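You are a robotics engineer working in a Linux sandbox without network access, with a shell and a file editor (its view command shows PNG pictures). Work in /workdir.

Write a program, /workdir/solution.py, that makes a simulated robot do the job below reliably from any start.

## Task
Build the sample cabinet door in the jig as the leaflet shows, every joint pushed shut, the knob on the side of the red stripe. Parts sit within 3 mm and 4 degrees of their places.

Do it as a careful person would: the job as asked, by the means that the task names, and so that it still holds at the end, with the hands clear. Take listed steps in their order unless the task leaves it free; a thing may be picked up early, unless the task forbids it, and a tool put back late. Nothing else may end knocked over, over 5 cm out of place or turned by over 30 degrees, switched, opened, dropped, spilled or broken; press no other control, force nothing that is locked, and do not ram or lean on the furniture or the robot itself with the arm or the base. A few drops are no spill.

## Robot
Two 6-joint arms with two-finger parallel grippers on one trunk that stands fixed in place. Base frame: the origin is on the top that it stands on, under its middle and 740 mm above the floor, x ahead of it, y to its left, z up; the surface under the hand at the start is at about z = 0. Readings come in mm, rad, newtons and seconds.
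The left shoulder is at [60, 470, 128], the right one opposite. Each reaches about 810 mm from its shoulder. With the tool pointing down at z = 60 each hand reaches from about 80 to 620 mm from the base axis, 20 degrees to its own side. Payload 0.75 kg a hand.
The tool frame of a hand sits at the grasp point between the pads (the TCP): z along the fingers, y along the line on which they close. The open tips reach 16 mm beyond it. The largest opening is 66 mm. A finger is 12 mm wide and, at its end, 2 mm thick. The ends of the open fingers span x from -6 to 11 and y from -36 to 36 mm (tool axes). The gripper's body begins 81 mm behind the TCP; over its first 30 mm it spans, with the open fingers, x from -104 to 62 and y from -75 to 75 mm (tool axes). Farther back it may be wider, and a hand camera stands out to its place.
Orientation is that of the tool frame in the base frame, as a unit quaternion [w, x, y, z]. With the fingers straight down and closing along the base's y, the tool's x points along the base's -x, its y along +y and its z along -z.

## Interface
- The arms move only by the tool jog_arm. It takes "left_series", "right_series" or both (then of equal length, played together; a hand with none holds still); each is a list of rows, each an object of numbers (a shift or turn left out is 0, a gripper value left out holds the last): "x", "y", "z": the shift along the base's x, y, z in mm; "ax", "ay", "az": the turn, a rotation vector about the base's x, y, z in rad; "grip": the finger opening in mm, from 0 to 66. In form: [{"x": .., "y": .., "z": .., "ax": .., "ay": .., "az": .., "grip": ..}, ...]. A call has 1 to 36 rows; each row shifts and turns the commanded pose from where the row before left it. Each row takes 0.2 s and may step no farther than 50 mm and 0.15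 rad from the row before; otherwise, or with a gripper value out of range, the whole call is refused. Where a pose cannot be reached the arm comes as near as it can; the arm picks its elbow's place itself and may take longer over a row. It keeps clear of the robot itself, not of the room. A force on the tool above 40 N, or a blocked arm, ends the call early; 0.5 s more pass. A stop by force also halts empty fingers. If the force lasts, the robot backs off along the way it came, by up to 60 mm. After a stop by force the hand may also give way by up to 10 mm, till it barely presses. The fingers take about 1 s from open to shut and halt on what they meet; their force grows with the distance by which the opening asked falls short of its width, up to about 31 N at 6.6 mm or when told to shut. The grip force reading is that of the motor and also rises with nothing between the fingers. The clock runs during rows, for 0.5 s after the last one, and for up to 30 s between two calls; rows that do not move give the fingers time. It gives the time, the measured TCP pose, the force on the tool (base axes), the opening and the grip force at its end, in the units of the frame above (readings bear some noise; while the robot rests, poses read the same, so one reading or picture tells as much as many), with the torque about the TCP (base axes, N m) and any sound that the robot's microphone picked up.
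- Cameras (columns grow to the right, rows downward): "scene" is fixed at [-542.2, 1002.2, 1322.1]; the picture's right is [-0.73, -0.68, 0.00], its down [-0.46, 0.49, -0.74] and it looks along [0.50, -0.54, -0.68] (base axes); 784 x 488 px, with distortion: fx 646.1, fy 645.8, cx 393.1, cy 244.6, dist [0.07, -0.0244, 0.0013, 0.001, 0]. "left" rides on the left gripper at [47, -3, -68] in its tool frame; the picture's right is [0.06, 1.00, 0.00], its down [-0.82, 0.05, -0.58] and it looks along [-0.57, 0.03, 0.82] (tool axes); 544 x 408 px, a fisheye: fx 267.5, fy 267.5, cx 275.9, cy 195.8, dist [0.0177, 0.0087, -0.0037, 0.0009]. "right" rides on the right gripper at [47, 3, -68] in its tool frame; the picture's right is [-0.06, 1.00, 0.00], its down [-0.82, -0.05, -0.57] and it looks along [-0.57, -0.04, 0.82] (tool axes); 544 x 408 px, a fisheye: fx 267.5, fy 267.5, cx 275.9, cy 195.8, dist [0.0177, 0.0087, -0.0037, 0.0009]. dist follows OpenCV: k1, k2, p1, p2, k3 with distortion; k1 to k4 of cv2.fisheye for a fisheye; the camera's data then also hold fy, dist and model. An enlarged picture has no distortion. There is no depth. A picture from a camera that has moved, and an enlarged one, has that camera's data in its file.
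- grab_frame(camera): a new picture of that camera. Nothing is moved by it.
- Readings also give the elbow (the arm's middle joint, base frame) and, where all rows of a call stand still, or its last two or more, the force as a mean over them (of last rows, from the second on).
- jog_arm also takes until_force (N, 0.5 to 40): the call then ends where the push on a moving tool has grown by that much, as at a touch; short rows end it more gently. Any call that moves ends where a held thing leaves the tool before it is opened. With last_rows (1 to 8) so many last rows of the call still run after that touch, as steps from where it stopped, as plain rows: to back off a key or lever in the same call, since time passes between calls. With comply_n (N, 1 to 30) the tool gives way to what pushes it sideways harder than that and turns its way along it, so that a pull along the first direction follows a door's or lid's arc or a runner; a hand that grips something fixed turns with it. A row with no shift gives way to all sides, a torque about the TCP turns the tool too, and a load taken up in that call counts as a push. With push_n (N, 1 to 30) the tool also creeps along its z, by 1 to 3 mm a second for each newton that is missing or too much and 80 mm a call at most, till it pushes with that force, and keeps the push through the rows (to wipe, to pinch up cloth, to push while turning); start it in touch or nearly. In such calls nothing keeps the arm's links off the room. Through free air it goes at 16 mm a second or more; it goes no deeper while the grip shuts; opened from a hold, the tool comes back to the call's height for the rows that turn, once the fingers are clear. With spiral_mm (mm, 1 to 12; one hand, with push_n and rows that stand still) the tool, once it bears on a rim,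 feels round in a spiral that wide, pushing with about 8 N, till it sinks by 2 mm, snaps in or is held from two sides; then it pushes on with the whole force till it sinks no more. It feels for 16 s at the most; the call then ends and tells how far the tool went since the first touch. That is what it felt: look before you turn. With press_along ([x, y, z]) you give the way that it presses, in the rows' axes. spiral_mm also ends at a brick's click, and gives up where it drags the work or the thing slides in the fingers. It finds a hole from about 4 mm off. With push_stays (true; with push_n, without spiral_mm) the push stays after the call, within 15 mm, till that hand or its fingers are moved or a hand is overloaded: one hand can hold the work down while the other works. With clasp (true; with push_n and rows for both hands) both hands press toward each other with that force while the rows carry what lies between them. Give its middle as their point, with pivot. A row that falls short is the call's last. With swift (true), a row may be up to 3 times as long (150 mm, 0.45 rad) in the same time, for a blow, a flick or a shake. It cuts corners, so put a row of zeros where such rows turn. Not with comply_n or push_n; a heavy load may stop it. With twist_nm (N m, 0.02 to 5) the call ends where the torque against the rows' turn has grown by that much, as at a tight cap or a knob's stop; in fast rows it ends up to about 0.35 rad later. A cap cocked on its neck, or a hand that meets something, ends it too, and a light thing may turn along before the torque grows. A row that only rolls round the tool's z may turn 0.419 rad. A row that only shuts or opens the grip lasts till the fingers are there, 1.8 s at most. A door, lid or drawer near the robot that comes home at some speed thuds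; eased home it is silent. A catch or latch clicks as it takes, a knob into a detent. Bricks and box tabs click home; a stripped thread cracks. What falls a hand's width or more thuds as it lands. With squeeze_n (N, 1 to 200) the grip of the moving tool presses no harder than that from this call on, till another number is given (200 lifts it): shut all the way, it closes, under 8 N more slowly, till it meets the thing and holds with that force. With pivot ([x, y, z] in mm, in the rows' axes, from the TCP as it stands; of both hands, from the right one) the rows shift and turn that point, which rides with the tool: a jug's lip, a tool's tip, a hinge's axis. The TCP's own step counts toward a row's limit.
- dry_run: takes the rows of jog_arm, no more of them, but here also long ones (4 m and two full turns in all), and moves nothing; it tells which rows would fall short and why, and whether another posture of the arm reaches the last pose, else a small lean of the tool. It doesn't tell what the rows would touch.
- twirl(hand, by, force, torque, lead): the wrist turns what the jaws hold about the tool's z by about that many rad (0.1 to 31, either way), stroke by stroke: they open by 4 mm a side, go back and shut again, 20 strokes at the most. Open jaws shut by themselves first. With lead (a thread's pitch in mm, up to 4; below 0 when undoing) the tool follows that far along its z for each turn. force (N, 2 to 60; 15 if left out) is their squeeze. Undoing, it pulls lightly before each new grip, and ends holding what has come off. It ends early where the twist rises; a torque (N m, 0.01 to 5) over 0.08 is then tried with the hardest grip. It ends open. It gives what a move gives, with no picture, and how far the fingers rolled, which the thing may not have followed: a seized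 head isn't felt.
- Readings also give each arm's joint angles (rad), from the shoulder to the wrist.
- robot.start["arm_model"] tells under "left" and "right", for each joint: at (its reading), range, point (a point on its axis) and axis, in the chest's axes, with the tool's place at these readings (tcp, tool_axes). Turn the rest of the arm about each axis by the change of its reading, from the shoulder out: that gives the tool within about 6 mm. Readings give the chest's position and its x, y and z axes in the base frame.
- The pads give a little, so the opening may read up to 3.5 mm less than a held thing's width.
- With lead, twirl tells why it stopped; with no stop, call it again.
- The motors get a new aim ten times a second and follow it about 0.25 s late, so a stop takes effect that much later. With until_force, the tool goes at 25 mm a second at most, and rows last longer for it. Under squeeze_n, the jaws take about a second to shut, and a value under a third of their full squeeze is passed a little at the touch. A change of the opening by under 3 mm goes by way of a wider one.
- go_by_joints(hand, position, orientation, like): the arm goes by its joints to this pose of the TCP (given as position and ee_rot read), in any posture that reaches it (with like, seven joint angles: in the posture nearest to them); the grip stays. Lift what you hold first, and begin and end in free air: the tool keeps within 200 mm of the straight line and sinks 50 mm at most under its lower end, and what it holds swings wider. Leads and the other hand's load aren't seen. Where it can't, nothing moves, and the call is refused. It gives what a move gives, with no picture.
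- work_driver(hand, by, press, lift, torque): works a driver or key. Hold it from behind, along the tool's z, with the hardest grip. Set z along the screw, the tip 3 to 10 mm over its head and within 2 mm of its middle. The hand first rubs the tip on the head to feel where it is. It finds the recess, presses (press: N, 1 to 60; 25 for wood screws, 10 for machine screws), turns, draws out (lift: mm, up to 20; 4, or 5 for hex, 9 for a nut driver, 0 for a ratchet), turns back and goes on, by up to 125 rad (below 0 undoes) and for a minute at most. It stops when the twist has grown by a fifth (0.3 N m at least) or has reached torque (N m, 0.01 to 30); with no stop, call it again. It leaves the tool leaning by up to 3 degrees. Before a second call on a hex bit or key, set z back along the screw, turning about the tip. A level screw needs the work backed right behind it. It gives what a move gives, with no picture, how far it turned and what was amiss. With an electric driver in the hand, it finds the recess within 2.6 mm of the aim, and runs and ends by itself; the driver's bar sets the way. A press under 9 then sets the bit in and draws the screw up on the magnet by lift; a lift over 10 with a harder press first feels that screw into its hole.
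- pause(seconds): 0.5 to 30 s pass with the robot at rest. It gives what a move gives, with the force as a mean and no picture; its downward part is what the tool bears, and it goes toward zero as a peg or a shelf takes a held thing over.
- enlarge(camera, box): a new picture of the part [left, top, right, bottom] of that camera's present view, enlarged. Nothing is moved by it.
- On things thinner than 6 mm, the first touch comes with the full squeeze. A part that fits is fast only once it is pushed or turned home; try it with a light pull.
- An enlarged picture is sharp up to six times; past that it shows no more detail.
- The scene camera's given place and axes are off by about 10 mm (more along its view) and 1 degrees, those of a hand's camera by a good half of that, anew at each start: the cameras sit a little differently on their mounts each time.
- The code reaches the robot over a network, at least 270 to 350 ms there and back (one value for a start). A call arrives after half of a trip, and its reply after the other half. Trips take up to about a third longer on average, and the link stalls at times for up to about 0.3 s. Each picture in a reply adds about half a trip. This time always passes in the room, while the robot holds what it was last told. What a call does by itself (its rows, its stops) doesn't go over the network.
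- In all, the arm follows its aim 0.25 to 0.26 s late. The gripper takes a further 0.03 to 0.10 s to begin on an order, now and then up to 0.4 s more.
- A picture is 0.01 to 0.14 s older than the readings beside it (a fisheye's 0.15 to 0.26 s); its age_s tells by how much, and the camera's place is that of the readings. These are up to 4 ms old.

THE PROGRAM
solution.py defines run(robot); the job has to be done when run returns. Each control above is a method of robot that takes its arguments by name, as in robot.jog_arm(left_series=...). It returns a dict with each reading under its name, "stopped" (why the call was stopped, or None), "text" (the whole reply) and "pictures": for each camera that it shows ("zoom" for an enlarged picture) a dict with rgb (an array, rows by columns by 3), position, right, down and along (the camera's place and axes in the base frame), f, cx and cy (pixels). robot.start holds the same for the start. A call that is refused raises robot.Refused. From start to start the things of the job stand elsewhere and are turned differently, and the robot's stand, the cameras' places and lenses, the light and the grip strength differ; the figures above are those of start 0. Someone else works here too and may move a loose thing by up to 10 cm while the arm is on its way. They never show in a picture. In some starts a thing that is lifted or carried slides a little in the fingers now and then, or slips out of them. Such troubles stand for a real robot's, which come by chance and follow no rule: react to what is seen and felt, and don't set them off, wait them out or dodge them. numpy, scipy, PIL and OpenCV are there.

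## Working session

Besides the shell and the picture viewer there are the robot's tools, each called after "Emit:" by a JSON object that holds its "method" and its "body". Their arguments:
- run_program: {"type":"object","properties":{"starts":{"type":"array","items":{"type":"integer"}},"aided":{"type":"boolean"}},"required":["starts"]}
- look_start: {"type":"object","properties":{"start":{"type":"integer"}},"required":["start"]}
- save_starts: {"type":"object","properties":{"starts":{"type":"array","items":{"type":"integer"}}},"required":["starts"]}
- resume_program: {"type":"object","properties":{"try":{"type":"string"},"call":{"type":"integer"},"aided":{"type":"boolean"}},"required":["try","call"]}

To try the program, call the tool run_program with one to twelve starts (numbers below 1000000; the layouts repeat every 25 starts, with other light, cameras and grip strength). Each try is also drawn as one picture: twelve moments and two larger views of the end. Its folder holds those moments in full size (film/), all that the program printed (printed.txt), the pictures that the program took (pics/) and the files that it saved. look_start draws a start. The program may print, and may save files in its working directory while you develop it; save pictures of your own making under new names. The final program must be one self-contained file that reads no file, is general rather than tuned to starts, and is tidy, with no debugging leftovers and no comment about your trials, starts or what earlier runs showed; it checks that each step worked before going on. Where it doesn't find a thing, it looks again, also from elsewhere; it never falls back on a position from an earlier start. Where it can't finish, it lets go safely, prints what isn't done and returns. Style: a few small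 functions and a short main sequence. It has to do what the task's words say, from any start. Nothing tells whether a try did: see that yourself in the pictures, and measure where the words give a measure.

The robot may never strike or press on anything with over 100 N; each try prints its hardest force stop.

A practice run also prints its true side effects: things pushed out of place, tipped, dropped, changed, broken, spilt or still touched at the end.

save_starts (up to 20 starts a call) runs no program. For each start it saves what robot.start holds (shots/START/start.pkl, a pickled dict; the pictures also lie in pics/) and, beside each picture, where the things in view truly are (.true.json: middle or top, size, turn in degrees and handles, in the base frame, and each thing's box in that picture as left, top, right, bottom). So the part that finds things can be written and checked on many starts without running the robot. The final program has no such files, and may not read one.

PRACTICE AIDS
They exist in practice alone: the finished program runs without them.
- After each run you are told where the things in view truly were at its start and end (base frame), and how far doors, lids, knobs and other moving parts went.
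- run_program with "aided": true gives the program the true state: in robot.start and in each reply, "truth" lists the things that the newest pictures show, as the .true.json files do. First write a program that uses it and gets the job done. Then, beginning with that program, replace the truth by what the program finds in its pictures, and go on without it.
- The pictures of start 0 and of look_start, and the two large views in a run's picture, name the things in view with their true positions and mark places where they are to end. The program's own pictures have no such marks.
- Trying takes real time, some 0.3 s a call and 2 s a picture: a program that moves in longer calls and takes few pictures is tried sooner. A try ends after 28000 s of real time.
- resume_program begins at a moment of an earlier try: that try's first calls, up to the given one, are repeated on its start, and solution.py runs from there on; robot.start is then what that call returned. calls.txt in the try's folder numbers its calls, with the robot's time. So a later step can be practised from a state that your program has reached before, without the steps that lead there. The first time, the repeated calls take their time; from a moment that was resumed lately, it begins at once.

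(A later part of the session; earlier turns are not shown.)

```bash
cd /workdir && wc -l src/*.py dev/*.py && cat mk.sh xk.sh
```

```text
    87 src/a_geom.py
    58 src/b_kin.py
   133 src/c_shapes.py
   165 src/d_arm.py
   168 src/e_view.py
    51 src/f_calib.py
   153 src/g_find.py
   141 src/h_cell.py
   176 src/i_survey.py
   137 src/j_plan.py
   189 src/k_skills.py
   135 src/l_main.py
    51 dev/harn.py
    28 dev/kin.py
    91 dev/lib.py
    28 dev/lines.py
    30 dev/mv0.py
   138 dev/off0.py
    12 dev/p1.py
    26 dev/p2.py
    22 dev/p3.py
    35 dev/p4.py
    52 dev/p5.py
     1 dev/p6.py
    58 dev/p7.py
     1 dev/p8.py
    10 dev/show.py
    21 dev/stiff.py
    88 dev/vis0.py
    39 dev/x0.py
    26 dev/x1.py
    21 dev/x2.py
  2371 total
#!/bin/bash
cd /workdir; cat "$@" > solution.py
#!/bin/bash
# xk.sh RUN CALL files...
cd /workdir; R=$1; C=$2; shift 2; ./mk.sh src/*.py dev/harn.py dev/x0.py "$@"; echo "RUN, CALL = '$R', $C" >> solution.py
```

```bash
cd /workdir && cat src/a_geom.py src/b_kin.py src/c_shapes.py src/d_arm.py
```

```text
"""Builds the sample cabinet door in its jig with two arms.

The hand cameras survey the table, which also calibrates the arms. Each part is then
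picked up, passed between the hands where reach or grip demands it, lined up over its
joint by fitting its edges in both hand cameras, pushed home and checked.
Lengths are in mm, angles in rad, poses are 4 x 4 matrices in the base frame.
"""
import copy
import functools
import itertools
from collections import namedtuple

import cv2
import numpy as np
from numpy.linalg import inv, norm
from scipy.ndimage import gaussian_filter1d
from scipy.optimize import least_squares
from scipy.spatial import ConvexHull
from scipy.spatial.transform import Rotation

X, Y, Z = range(3)
PI = np.pi
UP = np.array([0.0, 0.0, 1.0])
RANDOM = np.random.default_rng(0)


class Failed(Exception):
    """A step did not work."""


# ---------------------------------------------------------------- poses

def shift(x=0.0, y=0.0, z=0.0):
    """Pose, or array of poses, of a pure shift."""
    T = np.zeros(np.broadcast(x, y, z).shape + (4, 4)) + np.eye(4)
    T[..., X, 3], T[..., Y, 3], T[..., Z, 3] = x, y, z
    return T


def turn(axis, angle):
    """Pose, or array of poses, of a turn about a coordinate axis."""
    T = np.zeros(np.shape(angle) + (4, 4)) + np.eye(4)
    i, j = (axis + 1) % 3, (axis + 2) % 3
    T[..., i, i] = T[..., j, j] = np.cos(angle)
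    T[..., j, i] = np.sin(angle)
    T[..., i, j] = -T[..., j, i]
    return T


def to_pose(vector):
    """Pose from a shift and a rotation vector."""
    T = shift(*vector[:3])
    T[:3, :3] = cv2.Rodrigues(np.array(vector[3:], float))[0]
    return T


def step_between(A, B):
    """Shift and rotation vector, in base axes, that lead from pose A to pose B."""
    return np.r_[B[:3, 3] - A[:3, 3], Rotation.from_matrix(B[:3, :3] @ A[:3, :3].T).as_rotvec()]


def stepped(T, step):
    """Pose T after a shift and a turn in base axes."""
    return shift(*(T[:3, 3] + step[:3])) @ to_pose(np.r_[0, 0, 0, step[3:]]) @ shift(*-T[:3, 3]) @ T


def between(A, B, count):
    """So many evenly spaced poses after A, the last of them B."""
    step = step_between(A, B)
    return np.array([stepped(A, step * (k + 1) / count) for k in range(count)])


def carry(T, points):
    """Points given in a pose, or in each of an array of poses, seen from outside."""
    if T.ndim == 2:
        return np.asarray(points) @ T[:3, :3].T + T[:3, 3]
    return np.asarray(points) @ np.swapaxes(T[..., :3, :3], -1, -2) + T[..., None, :3, 3]


def grid(*axes):
    """One flat array for each axis, together holding all combinations."""
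    return [a.ravel() for a in np.meshgrid(*axes, indexing="ij")]


def unit(v):
    return v / norm(v, axis=-1, keepdims=True)


# ---------------------------------------------------------------- arm geometry

SIDES = {"left": 1, "right": -1}
SHOULDER = np.array([60.0, 470.0, 128.0])
UPPER_ARM, ELBOW_OFFSET, FOREARM, WRIST_TO_TCP = 300.0, 59.55, 300.0, 199.7
JOINT_SIGNS = {"left": np.array([-1, 1, 1, -1, 1, -1]), "right": np.ones(6)}
JOINT_LOW = np.array([-2.6, -1.5, 0.35, -2.4, 0.25, -2.95])
JOINT_HIGH = np.array([2.6, 1.15, 2.7, 2.4, 2.1, 2.95])
JOINT_PLAY = np.array([2.2, 15.0, 5.0, 3.3, 1.8, 1.2]) / 1000
JOINT_GIVE = np.array([0, 2.6, 3.0, 0, 0, 0]) / 1e6     # rad per N mm, of the joints that bear a push


def shoulder(side):
    return SHOULDER * [1, SIDES[side], 1]


def arm_links(side, q):
    """Poses of upper arm, forearm and tool for joint angles q."""
    q = np.moveaxis(q, -1, 0)
    upper = shift(*shoulder(side)) @ turn(Z, q[0]) @ turn(Y, q[1])
    fore = upper @ shift(ELBOW_OFFSET, 0, UPPER_ARM) @ turn(Y, q[2])
    wrist = fore @ shift(z=FOREARM) @ turn(Z, q[3]) @ turn(Y, q[4]) @ turn(Z, q[5])
    return upper, fore, wrist @ shift(z=WRIST_TO_TCP)


def forward(side, q):
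    return arm_links(side, q)[2]


def inverse(side, T):
    """Joint angles for tool poses, elbow up; out of reach the elbow angle is out of range."""
    w = T[..., :3, 3] - WRIST_TO_TCP * T[..., :3, Z] - shoulder(side)
    upper, lean = np.hypot(ELBOW_OFFSET, UPPER_ARM), np.arctan2(ELBOW_OFFSET, UPPER_ARM)
    cosine = ((w * w).sum(-1) - upper ** 2 - FOREARM ** 2) / (2 * upper * FOREARM)
    bend = np.arccos(np.clip(cosine, -1, 1))
    waist = np.arctan2(w[..., Y], w[..., X])
    lift = (np.arctan2(np.hypot(w[..., X], w[..., Y]), w[..., Z]) - lean
            - np.arctan2(FOREARM * np.sin(bend), upper + FOREARM * np.cos(bend)))
    M = turn(Y, -lift - bend - lean) @ turn(Z, -waist) @ T
    return np.stack([waist, lift, bend + lean, np.arctan2(M[..., Y, Z], M[..., X, Z]),
                     np.arccos(np.clip(M[..., Z, Z], -1, 1)),
                     np.arctan2(M[..., Z, Y], -M[..., Z, X])], -1)


def joint_margin(q):
    """How far joint angles are inside the working range."""
    return np.minimum(q - JOINT_LOW, JOINT_HIGH - q).min(-1)


def read_joints(side, reply):
    """Joint angles of a reply, sharpened by its finer reading of the tool's position."""
    q = np.delete(reply[side + "_joint angles"], 2) * JOINT_SIGNS[side]
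    place = forward(side, q)[:3, 3]
    J = (forward(side, q + 1e-4 * np.eye(6))[:, :3, 3] - place).T / 1e-4
    miss = np.array(reply[side + "_position"]) - place
    return q + J.T @ np.linalg.solve(J @ J.T + 200 ** 2 * np.eye(3), miss)



# ---------------------------------------------------------------- shapes

def box(x, y, z):
    """Corners of a box; a single number stands for a span about zero."""
    return np.transpose(grid(*[(-a, a) if np.isscalar(a) else a for a in (x, y, z)])).astype(float)


def prism(half_length, outline):
    """Corners of a bar along x with the given y-z outline."""
    return np.array([[x, y, z] for x in (-half_length, half_length) for y, z in outline], float)


def mirrored(solid, axis):
    return [solid, solid * (1 - 2 * np.eye(3)[axis])]


class Shape:
    """A union of convex solids: their face planes, and short pieces of all edges."""

    def __init__(self, *solids):
        hulls = [ConvexHull(corners) for corners in solids]
        self.planes = np.array([np.resize(np.unique(h.equations.round(5) + 0.0, axis=0), (7, 4))
                                for h in hulls])
        self.solids, self.corners = solids, np.vstack(solids)
        self.edges = np.vstack([pieces for hull in hulls for pieces in self.creases(hull)])
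        low, high = self.corners.min(0), self.corners.max(0)
        spots = grid(*[np.linspace(a + min(9, (b - a) / 2), b - min(9, (b - a) / 2), 1 + int((b - a) / 24))
                       for a, b in zip(low, high)])
        self.balls = np.column_stack(spots + [np.full(len(spots[0]), 12.0)])

    def creases(self, hull):
        """Middles and half spans of the pieces of one solid's edges that the union has too."""
        for i, k in np.ndindex(hull.neighbors.shape):
            j = hull.neighbors[i, k]
            m, n = hull.equations[[i, j], :3]
            if j > i and m @ n < 0.999:
                a, b = hull.points[np.delete(hull.simplices[i], k)]
                count = int(np.ceil(1.7 * norm(b - a) ** 0.5))
                middles = a + (np.arange(count)[:, None] + 0.5) / count * (b - a)
                u, v = unit(m + n) / 20, unit(m - n) / 20
                buried = sum(distance(self.planes, middles + d) < 0 for d in (u, -u, v, -v))
                pieces = np.stack([middles, np.tile((b - a) / count / 2, (count, 1))], 1)
                yield pieces[(distance(self.planes, middles + u) > 0) == (buried < 2)]


def distance(planes, points):
    """Least distance of points from convex solids; negative inside."""
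    heights = np.tensordot(planes[..., :3], points, (-1, -1)).T + planes[..., 3].T
    return heights.max(-2).min(-1).T


def hidden(planes, eye, points):
    """Whether a convex solid lies between the eye and each point."""
    start = (planes[..., :3] @ eye + planes[..., 3] + 0.03)[..., None]
    rate = planes[..., :3] @ (points - eye).T + 1e-9
    enter = np.where(rate < 0, -start / rate, 0).max(1)
    leave = np.where(rate > 0, -start / rate, 1).min(1)
    return (np.maximum(enter, 0) < np.minimum(leave, 1)).any(0)


class Body:
    """A thing with a shape and a pose."""

    def __init__(self, name, shape, pose):
        self.name, self.shape, self.pose = name, shape, pose

    @property
    def planes(self):
        return self.shape.planes @ inv(self.pose)

    @property
    def corners(self):
        return carry(self.pose, self.shape.corners)


# Parts are described as they stand in the door: x along the stiles, y through the door, z up.
GROOVE = 3.4
STILE_SOLIDS = [box(150, 9.5, (-20, 12)), *mirrored(box(150, (GROOVE, 9.5), (12, 20)), Y),
                *mirrored(box((142, 150), GROOVE, (12, 20)), X)]
STILE = Shape(box(150, 9.5, 20))
PLAIN_STILE = Shape(*STILE_SOLIDS)
KNOB_STILE = Shape(*[solid * [1, 1, -1] for solid in STILE_SOLIDS],
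                   box((116, 124), (-20.5, -9.5), 4), box((109, 131), (-27.5, -20.5), 11))
RAIL = Shape(box(20, 9.5, 60), box(12, 3, 76))
RAIL_LIPS = mirrored(box((12, 20), (GROOVE, 9.5), 60), Y)
END_RAIL = Shape(box((-20, 12), 9.5, 60), box(12, 3, 76), *RAIL_LIPS)
MIDDLE_RAIL = Shape(box(12, 9.5, 60), box(12, 3, 76), *RAIL_LIPS, *[lip * [-1, 1, 1] for lip in RAIL_LIPS])
PANEL = Shape(box(52, 3, 66.5))
JIG = Shape(box(166, 40, (0, 8.5)), box(150.5, 9.6, (8.5, 12)), *mirrored(box((150.5, 166), 9.6, (8.5, 28.3)), X),
            *mirrored(prism(166, [(9.6, 8.5), (26.3, 8.5), (26.3, 32.3), (12.1, 32.3), (9.6, 28.3)]), Y))
RAIL_HOLDER = Shape(box(110, 45, (0, 23)))
PANEL_HOLDER = Shape(box(68, 80, (0, 25)))
LEAFLET = Shape(prism(210, [(-99, 0), (54, 265), (97, 0)]))
FINGER_SOLIDS = [np.vstack([box((-0.5, 9.7), (0, 1.2), [15.65]), box((-14.1, 16.9), (3.8, 18.7), [-22])]),
                 np.vstack([box((-14.1, 16.9), (3.8, 18.7), [-22]), box((-28, 29), (7.6, 60), [-60])])]
FINGERS = [Shape(*[solid * [1, sign, 1] for solid in FINGER_SOLIDS]) for sign in (1, -1)]
ROOM = Body("room", Shape(box(2000, 2000, (-100, 0)), box((720, 900), 2000, 2000)), np.eye(4))
UNSEEN = Shape(box((130, 720), (-2000, 0), (0, 140)), box((-100, 130), (-2000, 0), (0, 60)),
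               carry(turn(Z, -PI / 2), prism(1000, [(450, 0), (600, 290), (720, 290), (720, 0)])) - [0, 1000, 0])

# Balls (x, y, z, radius) that fill the robot.
FINGER_BALLS = np.array([
    [1.6, 1.2, 13.5, 2.2], [7.6, 1.2, 13.5, 2.2], [0, 3.4, 6, 3.8], [7.8, 3.4, 6, 3.8], [-1.5, 6.4, -4, 5.6],
    [7.8, 6.4, -4, 5.6], [-4, 10.5, -17, 8], [8, 10.5, -17, 8], [-7, 18, -35, 14], [6, 18, -35, 14],
    [0, 27, -60, 22]])
HAND_BALLS = np.array([[0, y, -98, 26] for y in (-55, -20, 20, 55)] + [
    [50, 0, -79, 21], [40, 0, -110, 26], [-72, 0, -108, 34], [0, 0, -135, 42], [0, 0, -170, 42]])
FOREARM_BALLS = np.array([[0, 0, z, 42] for z in (0, 60, 120, 180, 240, 300)])
UPPER_ARM_BALLS = np.array([[0, 0, z, 48] for z in (150, 225, 300)])
STAND_BALLS = np.array([[0, 0, z, 45 if z < 80 else 24] for z in range(20, 700, 30)]
                       + [[60, y, z, 72] for y in (-470, 470) for z in (30, 110, 190)])


def carry_balls(T, balls):
    middles = carry(T, balls[:, :3])
    return np.concatenate([middles, np.broadcast_to(balls[:, 3:], middles.shape[:-1] + (1,))], -1)


def hand_balls(opening):
    finger = FINGER_BALLS + [0, opening / 2, 0, 0]
    return np.vstack([finger, finger * [1, -1, 1, 1], HAND_BALLS])


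def gap_to_solids(balls, planes):
    return (distance(planes, balls[..., :3]) - balls[..., 3]).min(-1)


def gap_to_balls(balls, others):
    a, b = balls[..., :3], others[..., :3]
    squares = (a * a).sum(-1)[..., None] + (b * b).sum(-1)[..., None, :] - 2 * a @ np.swapaxes(b, -1, -2)
    return (np.sqrt(abs(squares)) - balls[..., 3:] - others[..., None, :, 3]).min((-1, -2))


# ---------------------------------------------------------------- one arm

OPEN = 66
CONTACT = np.array([4.6, 0, 9])     # middle of the pads' touch, in the tool's frame
STRIDE, HELD_BACK = 4, 8            # of a glide, and the lag at which it counts as stuck
ROW_KEYS = ("x", "y", "z", "ax", "ay", "az")
ROW_LIMIT = np.array([49.0, 0.148])


def picture_pose(picture):
    T = shift(*picture["position"])
    T[:3, :3] = Rotation.from_matrix(np.transpose([picture[k] for k in ("right", "down", "along")])).as_matrix()
    return T


def row_steps(poses):
    """The steps along a chain of poses, and their sizes as shares of the longest row."""
    steps = np.array([step_between(a, b) for a, b in zip(poses, poses[1:])])
    return steps, (norm(steps.reshape(-1, 2, 3), axis=2) / ROW_LIMIT).max(1)


class Arm:
    """One arm: its readings, its calibration and what it holds."""

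    def __init__(self, robot, side):
        self.robot, self.side, self.other = robot, side, None
        self.error = np.zeros(15)       # joint offsets, shift of the base, offset of the fingers
        self.sag = np.zeros(6)          # lead of each joint's command at the middle of its play
        self.load = self.grasp = None   # the part held, and the tool's pose in that part
        self.width = OPEN               # of that part between the fingers
        self.read(robot.start)
        self.aim = self.goal = self.q   # joint angles last commanded, and last wanted
        self.lens = robot.start["pictures"][side]
        self.mount = inv(forward(side, self.q)) @ picture_pose(self.lens)
        self.eye = self.mount           # the camera's true pose, seen from the fingers

    def read(self, reply):
        self.q, self.opening = read_joints(self.side, reply), reply[self.side + "_opening"]
        if self.load:
            self.load.pose = self.tool() @ inv(self.grasp)

    def tool(self, q=None):
        """True pose of the fingers' frame at joint readings q."""
        q = self.q if q is None else q
        return shift(*self.error[6:9]) @ forward(self.side, q + self.error[:6]) @ to_pose(self.error[9:])

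    def solve(self, T):
        """Joint readings at which the fingers' frame truly has pose T."""
        T = shift(*-self.error[6:9]) @ T @ inv(to_pose(self.error[9:]))
        return inverse(self.side, T) - self.error[:6]

    def fingers(self):
        return [Body("finger", shape, self.tool() @ shift(y=sign * self.opening / 2))
                for sign, shape in zip((1, -1), FINGERS)]

    def links(self, q):
        upper, fore, _ = arm_links(self.side, q)
        return np.concatenate([carry_balls(upper, UPPER_ARM_BALLS), carry_balls(fore, FOREARM_BALLS)], -2)

    def balls(self, q=None, opening=None):
        """Balls that fill the arm and its hand."""
        q, hand = self.q if q is None else q, hand_balls(self.opening if opening is None else opening)
        return np.concatenate([self.links(q), carry_balls(self.tool(q), hand)], -2)

    def load_balls(self, q):
        return carry_balls(self.tool(q) @ inv(self.grasp), self.load.shape.balls)

    def hold(self, part):
        """From now on the part rides with the tool, as it stands now."""
        self.load, self.grasp = part, inv(part.pose) @ self.tool()

    def jog(self, rows):
        reply = self.robot.jog_arm(**{self.side + "_series": rows})
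        trouble = reply["stopped"]
        for arm in (self.other, self):
            arm.read(reply)
            if arm.load and arm.opening < 2.5:
                arm.load, trouble = None, "the %s slipped out of the fingers" % arm.load.name
        if reply["stopped"] and "now the measured one" in reply["stopped"]:
            self.aim = self.goal = self.q
        if trouble:
            raise Failed(trouble)

    def grip(self, opening):
        self.jog([{"grip": float(min(opening, OPEN))}, {}])

    def drive(self, aims):
        """Command these joint angles, one a row."""
        rows = []
        for step, size in zip(*row_steps(forward(self.side, np.array([self.aim, *aims])))):
            rows += [step / (1 + int(size))] * (1 + int(size))
        for some in np.array_split(rows, 1 + len(rows) // 36):
            self.aim = inverse(self.side, functools.reduce(stepped, some, forward(self.side, self.aim)))
            self.jog([dict(zip(ROW_KEYS, map(float, row))) for row in some])

    def follow(self, path, onward=False):
        """Run through joint angles, leading each joint by its play.

        With `onward`, the path goes on from the end of the last one, wherever the arm has got to.
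        """
        aims, last = [self.aim], self.goal if onward else self.q
        for q in path:
            lead = aims[-1] - last + 30 * (q - last)
            aims.append(q + np.clip(lead, self.sag - JOINT_PLAY, self.sag + JOINT_PLAY))
            last = q
        self.goal = last
        self.drive(aims[1:])

    def sweep(self, waypoints):
        """Go through joint angles on straight legs that begin and end gently."""
        path, self.sag = [], np.zeros(6)
        for a, b in zip([self.q] + waypoints, waypoints):
            size = 8 * row_steps(forward(self.side, np.linspace(a, b, 9)))[1].max()
            t = np.linspace(0, 1, 3 + int(size / 0.68))[1:, None]
            path += list(a + (b - a) * t * t * (3 - 2 * t))
        self.follow(path)

    def slide(self, T, row=12.0):
        """Take the tool to pose T in a straight line, `row` mm a row."""
        step = step_between(self.tool(), T)
        path = self.solve(between(self.tool(), T, 1 + int(max(norm(step[:3]), 300 * norm(step[3:])) / row)))
        if joint_margin(path).min() < -0.2:
            raise Failed("the %s hand cannot reach that far" % self.side)
        self.follow(path)

    def reach(self, T):
        """Slide to pose T in free air, and learn there how the joints sag."""
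        self.slide(T)
        for _ in range(3):
            lead = self.aim - self.q
            self.sag = np.clip(self.sag, lead - JOINT_PLAY, lead + JOINT_PLAY)
            if norm(step_between(self.tool(), T) * [1, 1, 0.5, 80, 80, 80]) < 1.8:
                break
            self.follow([self.solve(T)])

    def glide(self, T, way, spot=CONTACT, blind=0):
        """Go along `way` to pose T in short strides, till there or stuck. Returns the distance left.

        A spot of the tool's frame is steered along a straight line, except over the last `blind` mm.
        """
        end, steer, self.goal = carry(T, spot), np.zeros(3), self.q
        distance_left = (end - carry(self.tool(), spot)) @ way
        for ahead in np.linspace(distance_left, 0, 2 + int(max(distance_left, 0) / STRIDE))[1:]:
            q = self.solve(shift(*steer - ahead * way) @ T)
            self.follow(np.linspace(self.goal, q, 4)[1:], onward=True)
            miss = end - ahead * way - carry(self.tool(), spot)
            distance_left = miss @ way + ahead
            if miss @ way > HELD_BACK or (miss + steer) @ way > 1.5 * HELD_BACK:
                break
            steer += 0.5 * miss * (ahead > blind)
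        return distance_left

    def press(self, newtons):
        """Bear down with about this force without drifting aside, and ease off again."""
        heights = forward(self.side, np.vstack([self.q, self.q + 1e-4 * np.eye(6)]))[:, Z, 3]
        levers = (heights[0] - heights[1:]) / 1e-4
        lead = (np.sign(levers) * JOINT_PLAY + newtons * levers * JOINT_GIVE) * (JOINT_GIVE > 0)
        self.drive([*np.linspace(self.aim, self.q + self.sag + lead, 5)[1:], self.q + self.sag + lead])
        self.ease()

    def ease(self):
        """Take all strain off the arm where it stands."""
        self.drive(np.linspace(self.aim, self.q + self.sag, 3)[1:])
```

```bash
cd /workdir && cat src/e_view.py src/f_calib.py src/g_find.py
```

```text
# ---------------------------------------------------------------- pictures

class View:
    """An enlarged picture of a hand camera, with the robot masked out."""

    def __init__(self, arm, picture):
        self.arm, self.rgb = arm, picture["rgb"]
        self.f, self.middle = picture["f"], np.array([picture["cx"], picture["cy"]])
        self.q = inverse(arm.side, picture_pose(picture) @ inv(arm.mount))
        self.pose = arm.tool(self.q) @ arm.eye
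        height, width = self.rgb.shape[:2]
        rays = self.rays(np.mgrid[2:width:4, 2:height:4].T)
        balls = np.vstack([arm.links(arm.q)[:-2], arm.other.balls(), STAND_BALLS])
        middles, radii = carry(inv(self.pose), balls[:, :3]), balls[:, 3]
        free = (rays @ middles.T < np.sqrt(abs((middles ** 2).sum(1) - radii ** 2))).all(-1)
        self.free = np.pad(cv2.resize(np.uint8(free) * 255, (width, height))[4:-4, 4:-4], 4)
        self.bare = self.free
        self.free = self.without(arm.fingers() + arm.other.fingers(), 0.015)

    def rays(self, pixels):
        return unit(np.insert((pixels - self.middle) / self.f, Z, 1, axis=-1))

    def without(self, bodies, rim):
        """The mask with these bodies, and a rim of so many rad around them, cut out too."""
        mask = self.free.copy()
        for body in bodies:
            for solid in body.shape.solids:
                corners = carry(inv(self.pose) @ body.pose, solid)
                pixels = self.middle + self.f * corners[:, :2] / np.maximum(corners[:, 2:], 5)
                if corners[:, Z].max() > 5:
                    outline = cv2.convexHull(pixels.astype(np.int32))
                    cv2.fillConvexPoly(mask, outline, 0)
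                    cv2.polylines(mask, [outline], True, 0, 1 + int(2 * rim * self.f))
        return mask

    def project(self, points):
        local = carry(inv(self.pose), points)
        return self.middle + self.f * local[..., :2] / np.maximum(local[..., 2:], 1e-3)

    def shows(self, points):
        return sample(self.free, self.project(points)) == 255


def sample(image, pixels):
    """Image values at an array of pixel positions; zero outside."""
    flat = np.clip(pixels, -9, 9999).reshape(-1, 2).astype(np.float32)
    square = np.resize(flat, (len(flat) // 512 + 1, 512, 2))
    values = cv2.remap(image, square, None, cv2.INTER_LINEAR).reshape((-1,) + image.shape[2:])
    return values[:len(flat)].reshape(pixels.shape[:-1] + image.shape[2:])


# ---------------------------------------------------------------- fitting shapes to edges

# Views and bodies that may move together, by about sigma (3 shifts, 3 turns) in the pivot's axes.
Slack = namedtuple("Slack", "members pivot sigma")
STEPS = np.arange(-18, 19)


class Marks:
    """The pieces of a body's edges that a view shows, and the steps in colour across them."""

    def __init__(self, view, body, solids):
        self.view, self.body = view, body
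        middles, halves = np.moveaxis(body.shape.edges, 1, 0)
        ends = carry(body.pose, np.array([middles - 0.8 * halves, middles + 0.8 * halves]))
        keep = np.flatnonzero(view.shows(ends).all(0))
        for end in ends:
            keep = keep[~hidden(solids, view.pose[:3, 3], end[keep])]
        a, b = view.project(ends[:, keep])
        self.points, self.pixels, self.spans = ends.mean(0)[keep], (a + b) / 2, (b - a) / 2
        self.normals = unit(self.spans[:, ::-1] * [1, -1] + 1e-9)
        self.weights = np.minimum(norm(b - a, axis=1) / 8, 1)

    def rates(self, pivot):
        """Pixels by which each mark moves across its edge as the body moves in the pivot's axes."""
        moved = self.view.project(self.points[:, None] + pivot[:3, :3].T / 100) - self.pixels[:, None]
        rates = (moved * self.normals[:, None]).sum(-1) * 100
        return np.hstack([rates, np.cross(carry(inv(pivot), self.points), rates)])

    def profiles(self, stride):
        """Strength and place of the colour steps across each mark, in strides."""
        across = self.pixels[:, None] + stride * STEPS[:, None] * self.normals[:, None]
        spots = across[:, :, None] + np.linspace(-1, 1, 7)[:, None] * self.spans[:, None, None]
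        colours = np.sqrt(sample(self.view.rgb, spots).mean(2) / 255)
        slope = norm(gaussian_filter1d(colours, 0.8, axis=1, order=1), axis=2)
        before, after = np.roll(slope, 1, 1), np.roll(slope, -1, 1)
        peak = (slope > before) & (slope >= after) & (abs(STEPS) < 17) & (sample(self.view.free, across) == 255)
        place = STEPS + peak * 0.5 * (after - before) / np.maximum(2 * slope - before - after, 1e-9)
        return peak * np.clip((slope - 0.003) / 0.035, 0, 1) ** 1.3, place


def align(rates, weights, strength, place, done, tries):
    """The motion, in sigmas, that best lays marks on colour steps, from a number of random beginnings."""
    count, size = rates.shape
    moves = RANDOM.normal(0, 1, (tries, size)) * np.linspace(0, 1.3, tries)[:, None]
    products = (rates[:, :, None] * rates[:, None]).reshape(count, -1)
    for blur in (3.0, 2.0, 1.3, 0.9)[0 if tries > 1 else 1:]:
        near, moment = (gaussian_filter1d(a, blur, axis=1) * blur * 2.5 for a in (strength, strength * place))
        for _ in range(3):
            shifts = moves @ rates.T
            at = np.arange(count), np.clip(np.rint(shifts).astype(int) - STEPS[0], 0, len(STEPS) - 1)
            support = near[at] / (near[at] + 0.25)
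            trust = support * weights / (2 * blur ** 2)
            pull = (trust * (moment[at] / (near[at] + 1e-9) - shifts)) @ rates - done - moves
            stiffness = (trust @ products).reshape(-1, size, size) + np.eye(size)
            moves += np.linalg.solve(stiffness, pull[..., None])[..., 0]
    best = np.argmax(support @ weights - ((done + moves) ** 2).sum(1))
    return moves[best], support[best]


def give(slacks, move):
    for slack, part in zip(slacks, move.reshape(-1, 6)):
        motion = slack.pivot @ to_pose(part * slack.sigma) @ inv(slack.pivot)
        for member in slack.members:
            member.pose = motion @ member.pose


def converge(pairs, slacks, bodies, done):
    """Coarse to fine, move the slacks on from `done` till the edges match. Returns marks and a score."""
    used = np.concatenate([s.sigma for s in slacks]) > 0
    give(slacks, done)
    for share in (1, 0.3, 0.1, 0):
        found = [Marks(view, body, np.vstack([b.planes for b in {body, *bodies}])) for view, body in pairs]
        found = [marks for marks in found if len(marks.points) > 3]
        if not found:
            return [], -np.inf
        columns = []
        for marks in found:
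            rates = np.hstack([marks.rates(s.pivot) * s.sigma * ((marks.body in s.members) - (marks.view in s.members))
                               for s in slacks])[:, used]
            stride = np.clip(share * np.percentile(norm(rates, axis=1), 80) / 7, 1, 5)
            columns.append((rates / stride, marks.weights, *marks.profiles(stride)))
        move = np.zeros_like(done)
        move[used], support = align(*map(np.concatenate, zip(*columns)), done[used], 40 if share > 0.2 else 1)
        give(slacks, move)
        done = done + move
    for marks, part in zip(found, np.split(support, np.cumsum([len(m.points) for m in found]))):
        marks.support = part
    return found, sum((m.support - 0.3) @ m.weights for m in found) - done[used] @ done[used]


def fit(pairs, slacks, bodies=(), attempts=2):
    """Move the slacks so that in each (view, body) pair the body's edges lie on the picture's.

    `bodies` may hide edges. Returns the marks, each with the support that it found, and a score.
    """
    members = list({member for slack in slacks for member in slack.members})
    before, results = [member.pose for member in members], []
    for attempt in range(attempts):
        found, score = converge(pairs, slacks, bodies, RANDOM.normal(0, min(attempt, 0.8), 6 * len(slacks)))
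        results.append((found, score, [member.pose for member in members]))
        for member, pose in zip(members, before):
            member.pose = pose
    found, score, poses = max(results, key=lambda result: result[1])
    for member, pose in zip(members, poses):
        member.pose = pose
    return found, score


def loose(members, pivot, mm, rad):
    return Slack(members, pivot, np.r_[np.broadcast_to(mm, 3), np.broadcast_to(rad, 3)])


def agreement(found):
    """Share of the marks that lie on an edge of their picture."""
    return sum(m.support @ m.weights for m in found) / (sum(m.weights.sum() for m in found) + 3)


# ---------------------------------------------------------------- calibration

ARM_SIGMA = np.r_[0.03, 0.03, 0.03, 0.05, 0.05, 0.08, 5, 5, 3, 1, 1, 1, 0.005, 0.005, 0.005]


def features(view):
    """Rays to the distinctive spots of a picture, and their descriptions."""
    grey = np.sqrt(view.rgb.mean(2))
    grey = np.uint8(np.clip(grey / np.percentile(grey, 99), 0, 1) * 255)
    sift = cv2.SIFT_create(1200, contrastThreshold=0.01)
    spots, looks = sift.detectAndCompute(grey, cv2.erode(view.free, np.ones((9, 9))))
    return view.rays(np.array([spot.pt for spot in spots])), np.sqrt(looks / looks.sum(1, keepdims=True))


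def matches(views):
    """For each spot that two views share: the numbers of the views, and its ray in each."""
    numbers, rays = [], []
    for (i, (a, looks_a)), (j, (b, looks_b)) in itertools.combinations(enumerate(map(features, views)), 2):
        unlike = 1 - looks_a @ looks_b.T
        best, (least, second) = unlike.argmin(1), np.partition(unlike, 1)[:, :2].T
        for k in np.flatnonzero((least < 0.64 * second) & (unlike.argmin(0)[best] == np.arange(len(a)))):
            numbers.append((i, j))
            rays.append((a[k], b[best[k]]))
    return np.transpose(numbers), np.swapaxes(rays, 0, 1)


def calibrate(arms, views):
    """Find the arms' errors at which matched rays meet. Returns the points where they do."""
    numbers, rays = matches(views)

    def crossings(x):
        for arm, part in zip(arms, x.reshape(2, -1)):
            arm.error = part * ARM_SIGMA
        for view in views:
            view.pose = view.arm.tool(view.q) @ view.arm.eye
        poses = np.array([view.pose for view in views])[numbers]
        (a, b), (here, there) = np.einsum("...ij,...j->...i", poses[..., :3, :3], rays), poses[..., :3, 3]
        off_a, off_b, normal = np.cross(there - here, a), np.cross(there - here, b), np.cross(a, b)
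        depth = (off_b * normal).sum(1) / (normal * normal).sum(1)
        return (off_a * b).sum(1) / norm(np.hstack([off_a, off_b]), axis=1), here + a * depth[:, None]

    x = np.zeros(2 * len(ARM_SIGMA))
    for scale in np.geomspace(0.06, 0.002, 20):
        miss = crossings(x)[0]
        J = np.transpose([crossings(x + d)[0] - miss for d in np.eye(len(x)) / 1000]) * 1000
        trust = 1 / (3 * scale ** 2 * (1 + (miss / scale) ** 2) ** 2)
        x = x - np.linalg.solve(J.T * trust @ J + np.eye(len(x)), J.T * trust @ miss + x)
    miss, points = crossings(x)
    return points[abs(miss) < 0.002]


# ---------------------------------------------------------------- finding things by colour

CELL = 4.0
PLAN_X, PLAN_Y = np.arange(-60, 700, CELL), np.arange(-560, 760, CELL)
WHITE, BROWN = 0, 1
GROOVE_STEP = 0.33      # a step in log brightness between those of a plain and of a grooved face


def plan_points(height):
    return np.stack(np.meshgrid(PLAN_X, PLAN_Y, [height], indexing="ij"), -1)[:, :, 0]


def colours(view, pixels):
    """How white and how brown these pixels are, measured against the table top."""
    table = plan_points(0)[20:-35:3, 10:-10:3]
    table = sample(view.rgb, view.project(table[view.shows(table)]))
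    table = np.median(np.log(table + 3.0), 0)
    red, green, blue = np.moveaxis(np.log(sample(view.rgb, pixels) + 3.0) - table, -1, 0)
    white = np.clip((blue - red) / 0.35, -0.3, 1) * np.clip((blue + 0.5) / 0.4, 0, 1)
    brown = np.clip((red - green + 0.3 * np.minimum(blue - red, 0)) / 0.14, -0.2, 1)
    return white, brown


def plan(views, known, colour, height):
    """A map of one colour on a level plane, from all views, leaving out the known bodies."""
    points, total, count = plan_points(height), 0, 0.3
    for view in views:
        pixels = view.project(points)
        weight = sample(view.without(known, 0.005), pixels) / 255 * unit(view.pose[:3, 3] - points)[..., Z] ** 2
        total, count = total + weight * colours(view, pixels)[colour], count + weight
    return np.float32(total / count)


def rectangles(colour_map, length, width, near, radius, rim=12):
    """Yields (contrast, pose) of the places, best first, where the map shows a rectangle of that size."""
    reach = int((np.hypot(length, width) / 2 + 2 * rim) / CELL)
    u, v = np.mgrid[-reach:reach + 1, -reach:reach + 1] * CELL
    yaws, scores = np.arange(0, PI, PI / 36), []
    for yaw in yaws:
        along = abs(u * np.cos(yaw) + v * np.sin(yaw)) - length / 2
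        across = abs(v * np.cos(yaw) - u * np.sin(yaw)) - width / 2
        inside, ends, sides = (np.clip(0.5 - np.maximum(a, b) / CELL, 0, 1) for a, b in (
            (along, across), (abs(along - rim) - rim / 2, across), (along, abs(across - rim) - rim / 2)))
        kernel = inside / inside.sum() - 0.3 * ends / ends.sum() - 0.5 * sides / sides.sum()
        scores.append(cv2.filter2D(colour_map, -1, kernel, borderType=cv2.BORDER_CONSTANT))
    best, turns = np.max(scores, 0), np.argmax(scores, 0)
    spots = plan_points(0)[..., :2]
    best[norm(spots - near, axis=2) > radius] = -1
    while True:
        i, j = np.unravel_index(best.argmax(), best.shape)
        yield best[i, j], shift(PLAN_X[i], PLAN_Y[j]) @ turn(Z, yaws[turns[i, j]])
        best[norm(spots - spots[i, j], axis=2) < 25] = -1


# How each shape may lie: its pose on the table, and length, width and height of its top.
Rest = namedtuple("Rest", "pose length width heights")
RESTS = {
    STILE: [Rest(shift(z=9.5) @ turn(X, PI / 2), 300, 40, [19]), Rest(shift(z=20), 300, 19, [40])],
    RAIL: [Rest(shift(z=9.5) @ turn(X, PI / 2) @ turn(Y, PI / 2), 120, 40, [19]),
           Rest(shift(z=20) @ turn(Y, PI / 2), 120, 19, [40])],
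    PANEL: [Rest(shift(z=3) @ turn(X, PI / 2), 104, 133, [6]), Rest(shift(z=71.5), 104, 8, [32, 132])],
    JIG: [Rest(np.eye(4), 332, 70, [20])],
    RAIL_HOLDER: [Rest(np.eye(4), 220, 90, [23])]}
FIXTURES = (JIG, RAIL_HOLDER)
KINDS = {STILE: STILE, PLAIN_STILE: STILE, KNOB_STILE: STILE,
         RAIL: RAIL, END_RAIL: RAIL, MIDDLE_RAIL: RAIL, PANEL: PANEL}
LEANS = [shift(z=4 + 70 * abs(tilt)) @ turn(Y, tilt) for tilt in (-0.33, -0.15, 0, 0.15, 0.33)] + [
    shift(z=6) @ turn(X, tilt) for tilt in (-0.35, 0.35)]


def refit(body, views, known, mm, rad, attempts=1):
    """Fit one body to the views. Returns the marks and a score."""
    slack = loose([body], shift(*body.pose[:3, 3]), mm, rad)
    return fit([(view, body) for view in views], [slack], known, attempts)


def find(shape, views, known, near, radius):
    """The body of this shape that the views show best beside the known ones, and how well it fits."""
    def places(rest, lift=0):
        colour = BROWN if shape in FIXTURES else WHITE
        colour_map = np.mean([plan(views, known, colour, height + lift) for height in rest.heights], 0)
        return rectangles(colour_map, rest.length, rest.width, near, radius)

    def tried(pose, contrast, mm, rad):
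        body = Body("thing", shape, pose)
        share = agreement(refit(body, views, known, mm, rad)[0])
        return contrast * share ** 3, share, body

    results = [tried(place @ rest.pose, contrast, [5, 5, 1], [0.01, 0.01, 0.05]) for rest in RESTS[shape]
               for contrast, place in itertools.islice(places(rest), 3)]
    best = max(results, key=lambda result: result[0])
    if shape not in FIXTURES and best[1] < 0.62:
        rest = RESTS[shape][0]
        contrast, place = next(places(rest, 8))
        middle = shift(*rest.pose[:3, 3])
        results += [tried(place @ middle @ lean @ inv(middle) @ rest.pose, 0.9 * contrast, 6, 0.1) for lean in LEANS]
    return max(results, key=lambda result: result[0])[:0:-1]


def tints(body, rows, facing, views, known):
    """Log colour of each row of points on a face of a body in each view, and weights for the views."""
    points, solids = carry(body.pose, rows), np.vstack([b.planes for b in {body, *known}])
    normal, logs, weights = body.pose[:3, :3] @ facing, [np.zeros((len(rows), 3))], [0.01]
    for view in views:
        eye = view.pose[:3, 3]
        way = eye - points.mean((0, 1))
        clear = ~hidden(solids, eye, points.reshape(-1, 3) + normal).reshape(points.shape[:2])
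        seen = (clear & view.shows(points)).all(0)
        if seen.any() and unit(way) @ normal > 0.2:
            logs.append(np.log(sample(view.rgb, view.project(points[:, seen])) + 3.0).mean(1))
            weights.append(seen.mean() * min(view.f * (way @ normal) / (way @ way), 2) ** 2)
    return np.array(logs), np.array(weights) / sum(weights)


def grooved(body, side, half_length, views, known):
    """The sharpest step in brightness across a narrow face; `side` is the face's normal."""
    along = np.linspace(-half_length, half_length, 40)[:, None] * np.cross(side, [0, 1, 0])
    rows = np.array([along + np.multiply(side, 20) + [0, y, 0] for y in np.arange(-6, 6.1, 0.5)])
    logs, weights = tints(body, rows, side, views, known)
    steps = abs(logs[:, 3:] - logs[:, :-3]).mean(2).max(1)
    return weights @ steps + weights[0] * GROOVE_STEP


def knobbed(body, views, known):
    """How much darker the place of a stile's knob is than the places beside it."""
    rows = np.array([[[x, y, 0] for y in (-14, -17, -20, -23)] for x in (100, 120, 140)])
    logs, weights = tints(body, rows, body.pose[Z, :3], views, known)
    grey = logs.mean(2)
    return weights @ (grey[:, ::2].min(1) - grey[:, 1])


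def redness(jig, side, views, known):
    rows = np.array([[[x, 26.3 * side, z] for x in np.linspace(-120, 120, 24)] for z in (20, 24, 28)])
    logs, weights = tints(jig, rows, [0, side, 0], views, known)
    return weights @ (logs @ [1, -1, 0]).max(1)


def find_leaflet(points, views):
    """The slanted board on which most of the matched points lie."""
    points, best = points[(abs(points - [500, 0, 140]) < [250, 600, 125]).all(1)], []
    for yaw in -PI / 2 + np.arange(-0.5, 0.5, 0.01):
        along, deep, high = carry(turn(Z, -yaw), points).T
        foot = deep - high * 153 / 265
        near = abs(foot[::10, None] - foot) < 4
        on = near[near.sum(1).argmax()]
        if on.sum() > len(best):
            best = along[on]
            pose = turn(Z, yaw) @ shift(np.percentile(best, [1, 99]).mean(), np.median(foot[on]) + 99)
    leaflet = Body("leaflet", LEAFLET, pose)
    refit(leaflet, views, [], [2, 20, 0], [0, 0, 0.01], 3)
    return leaflet
```

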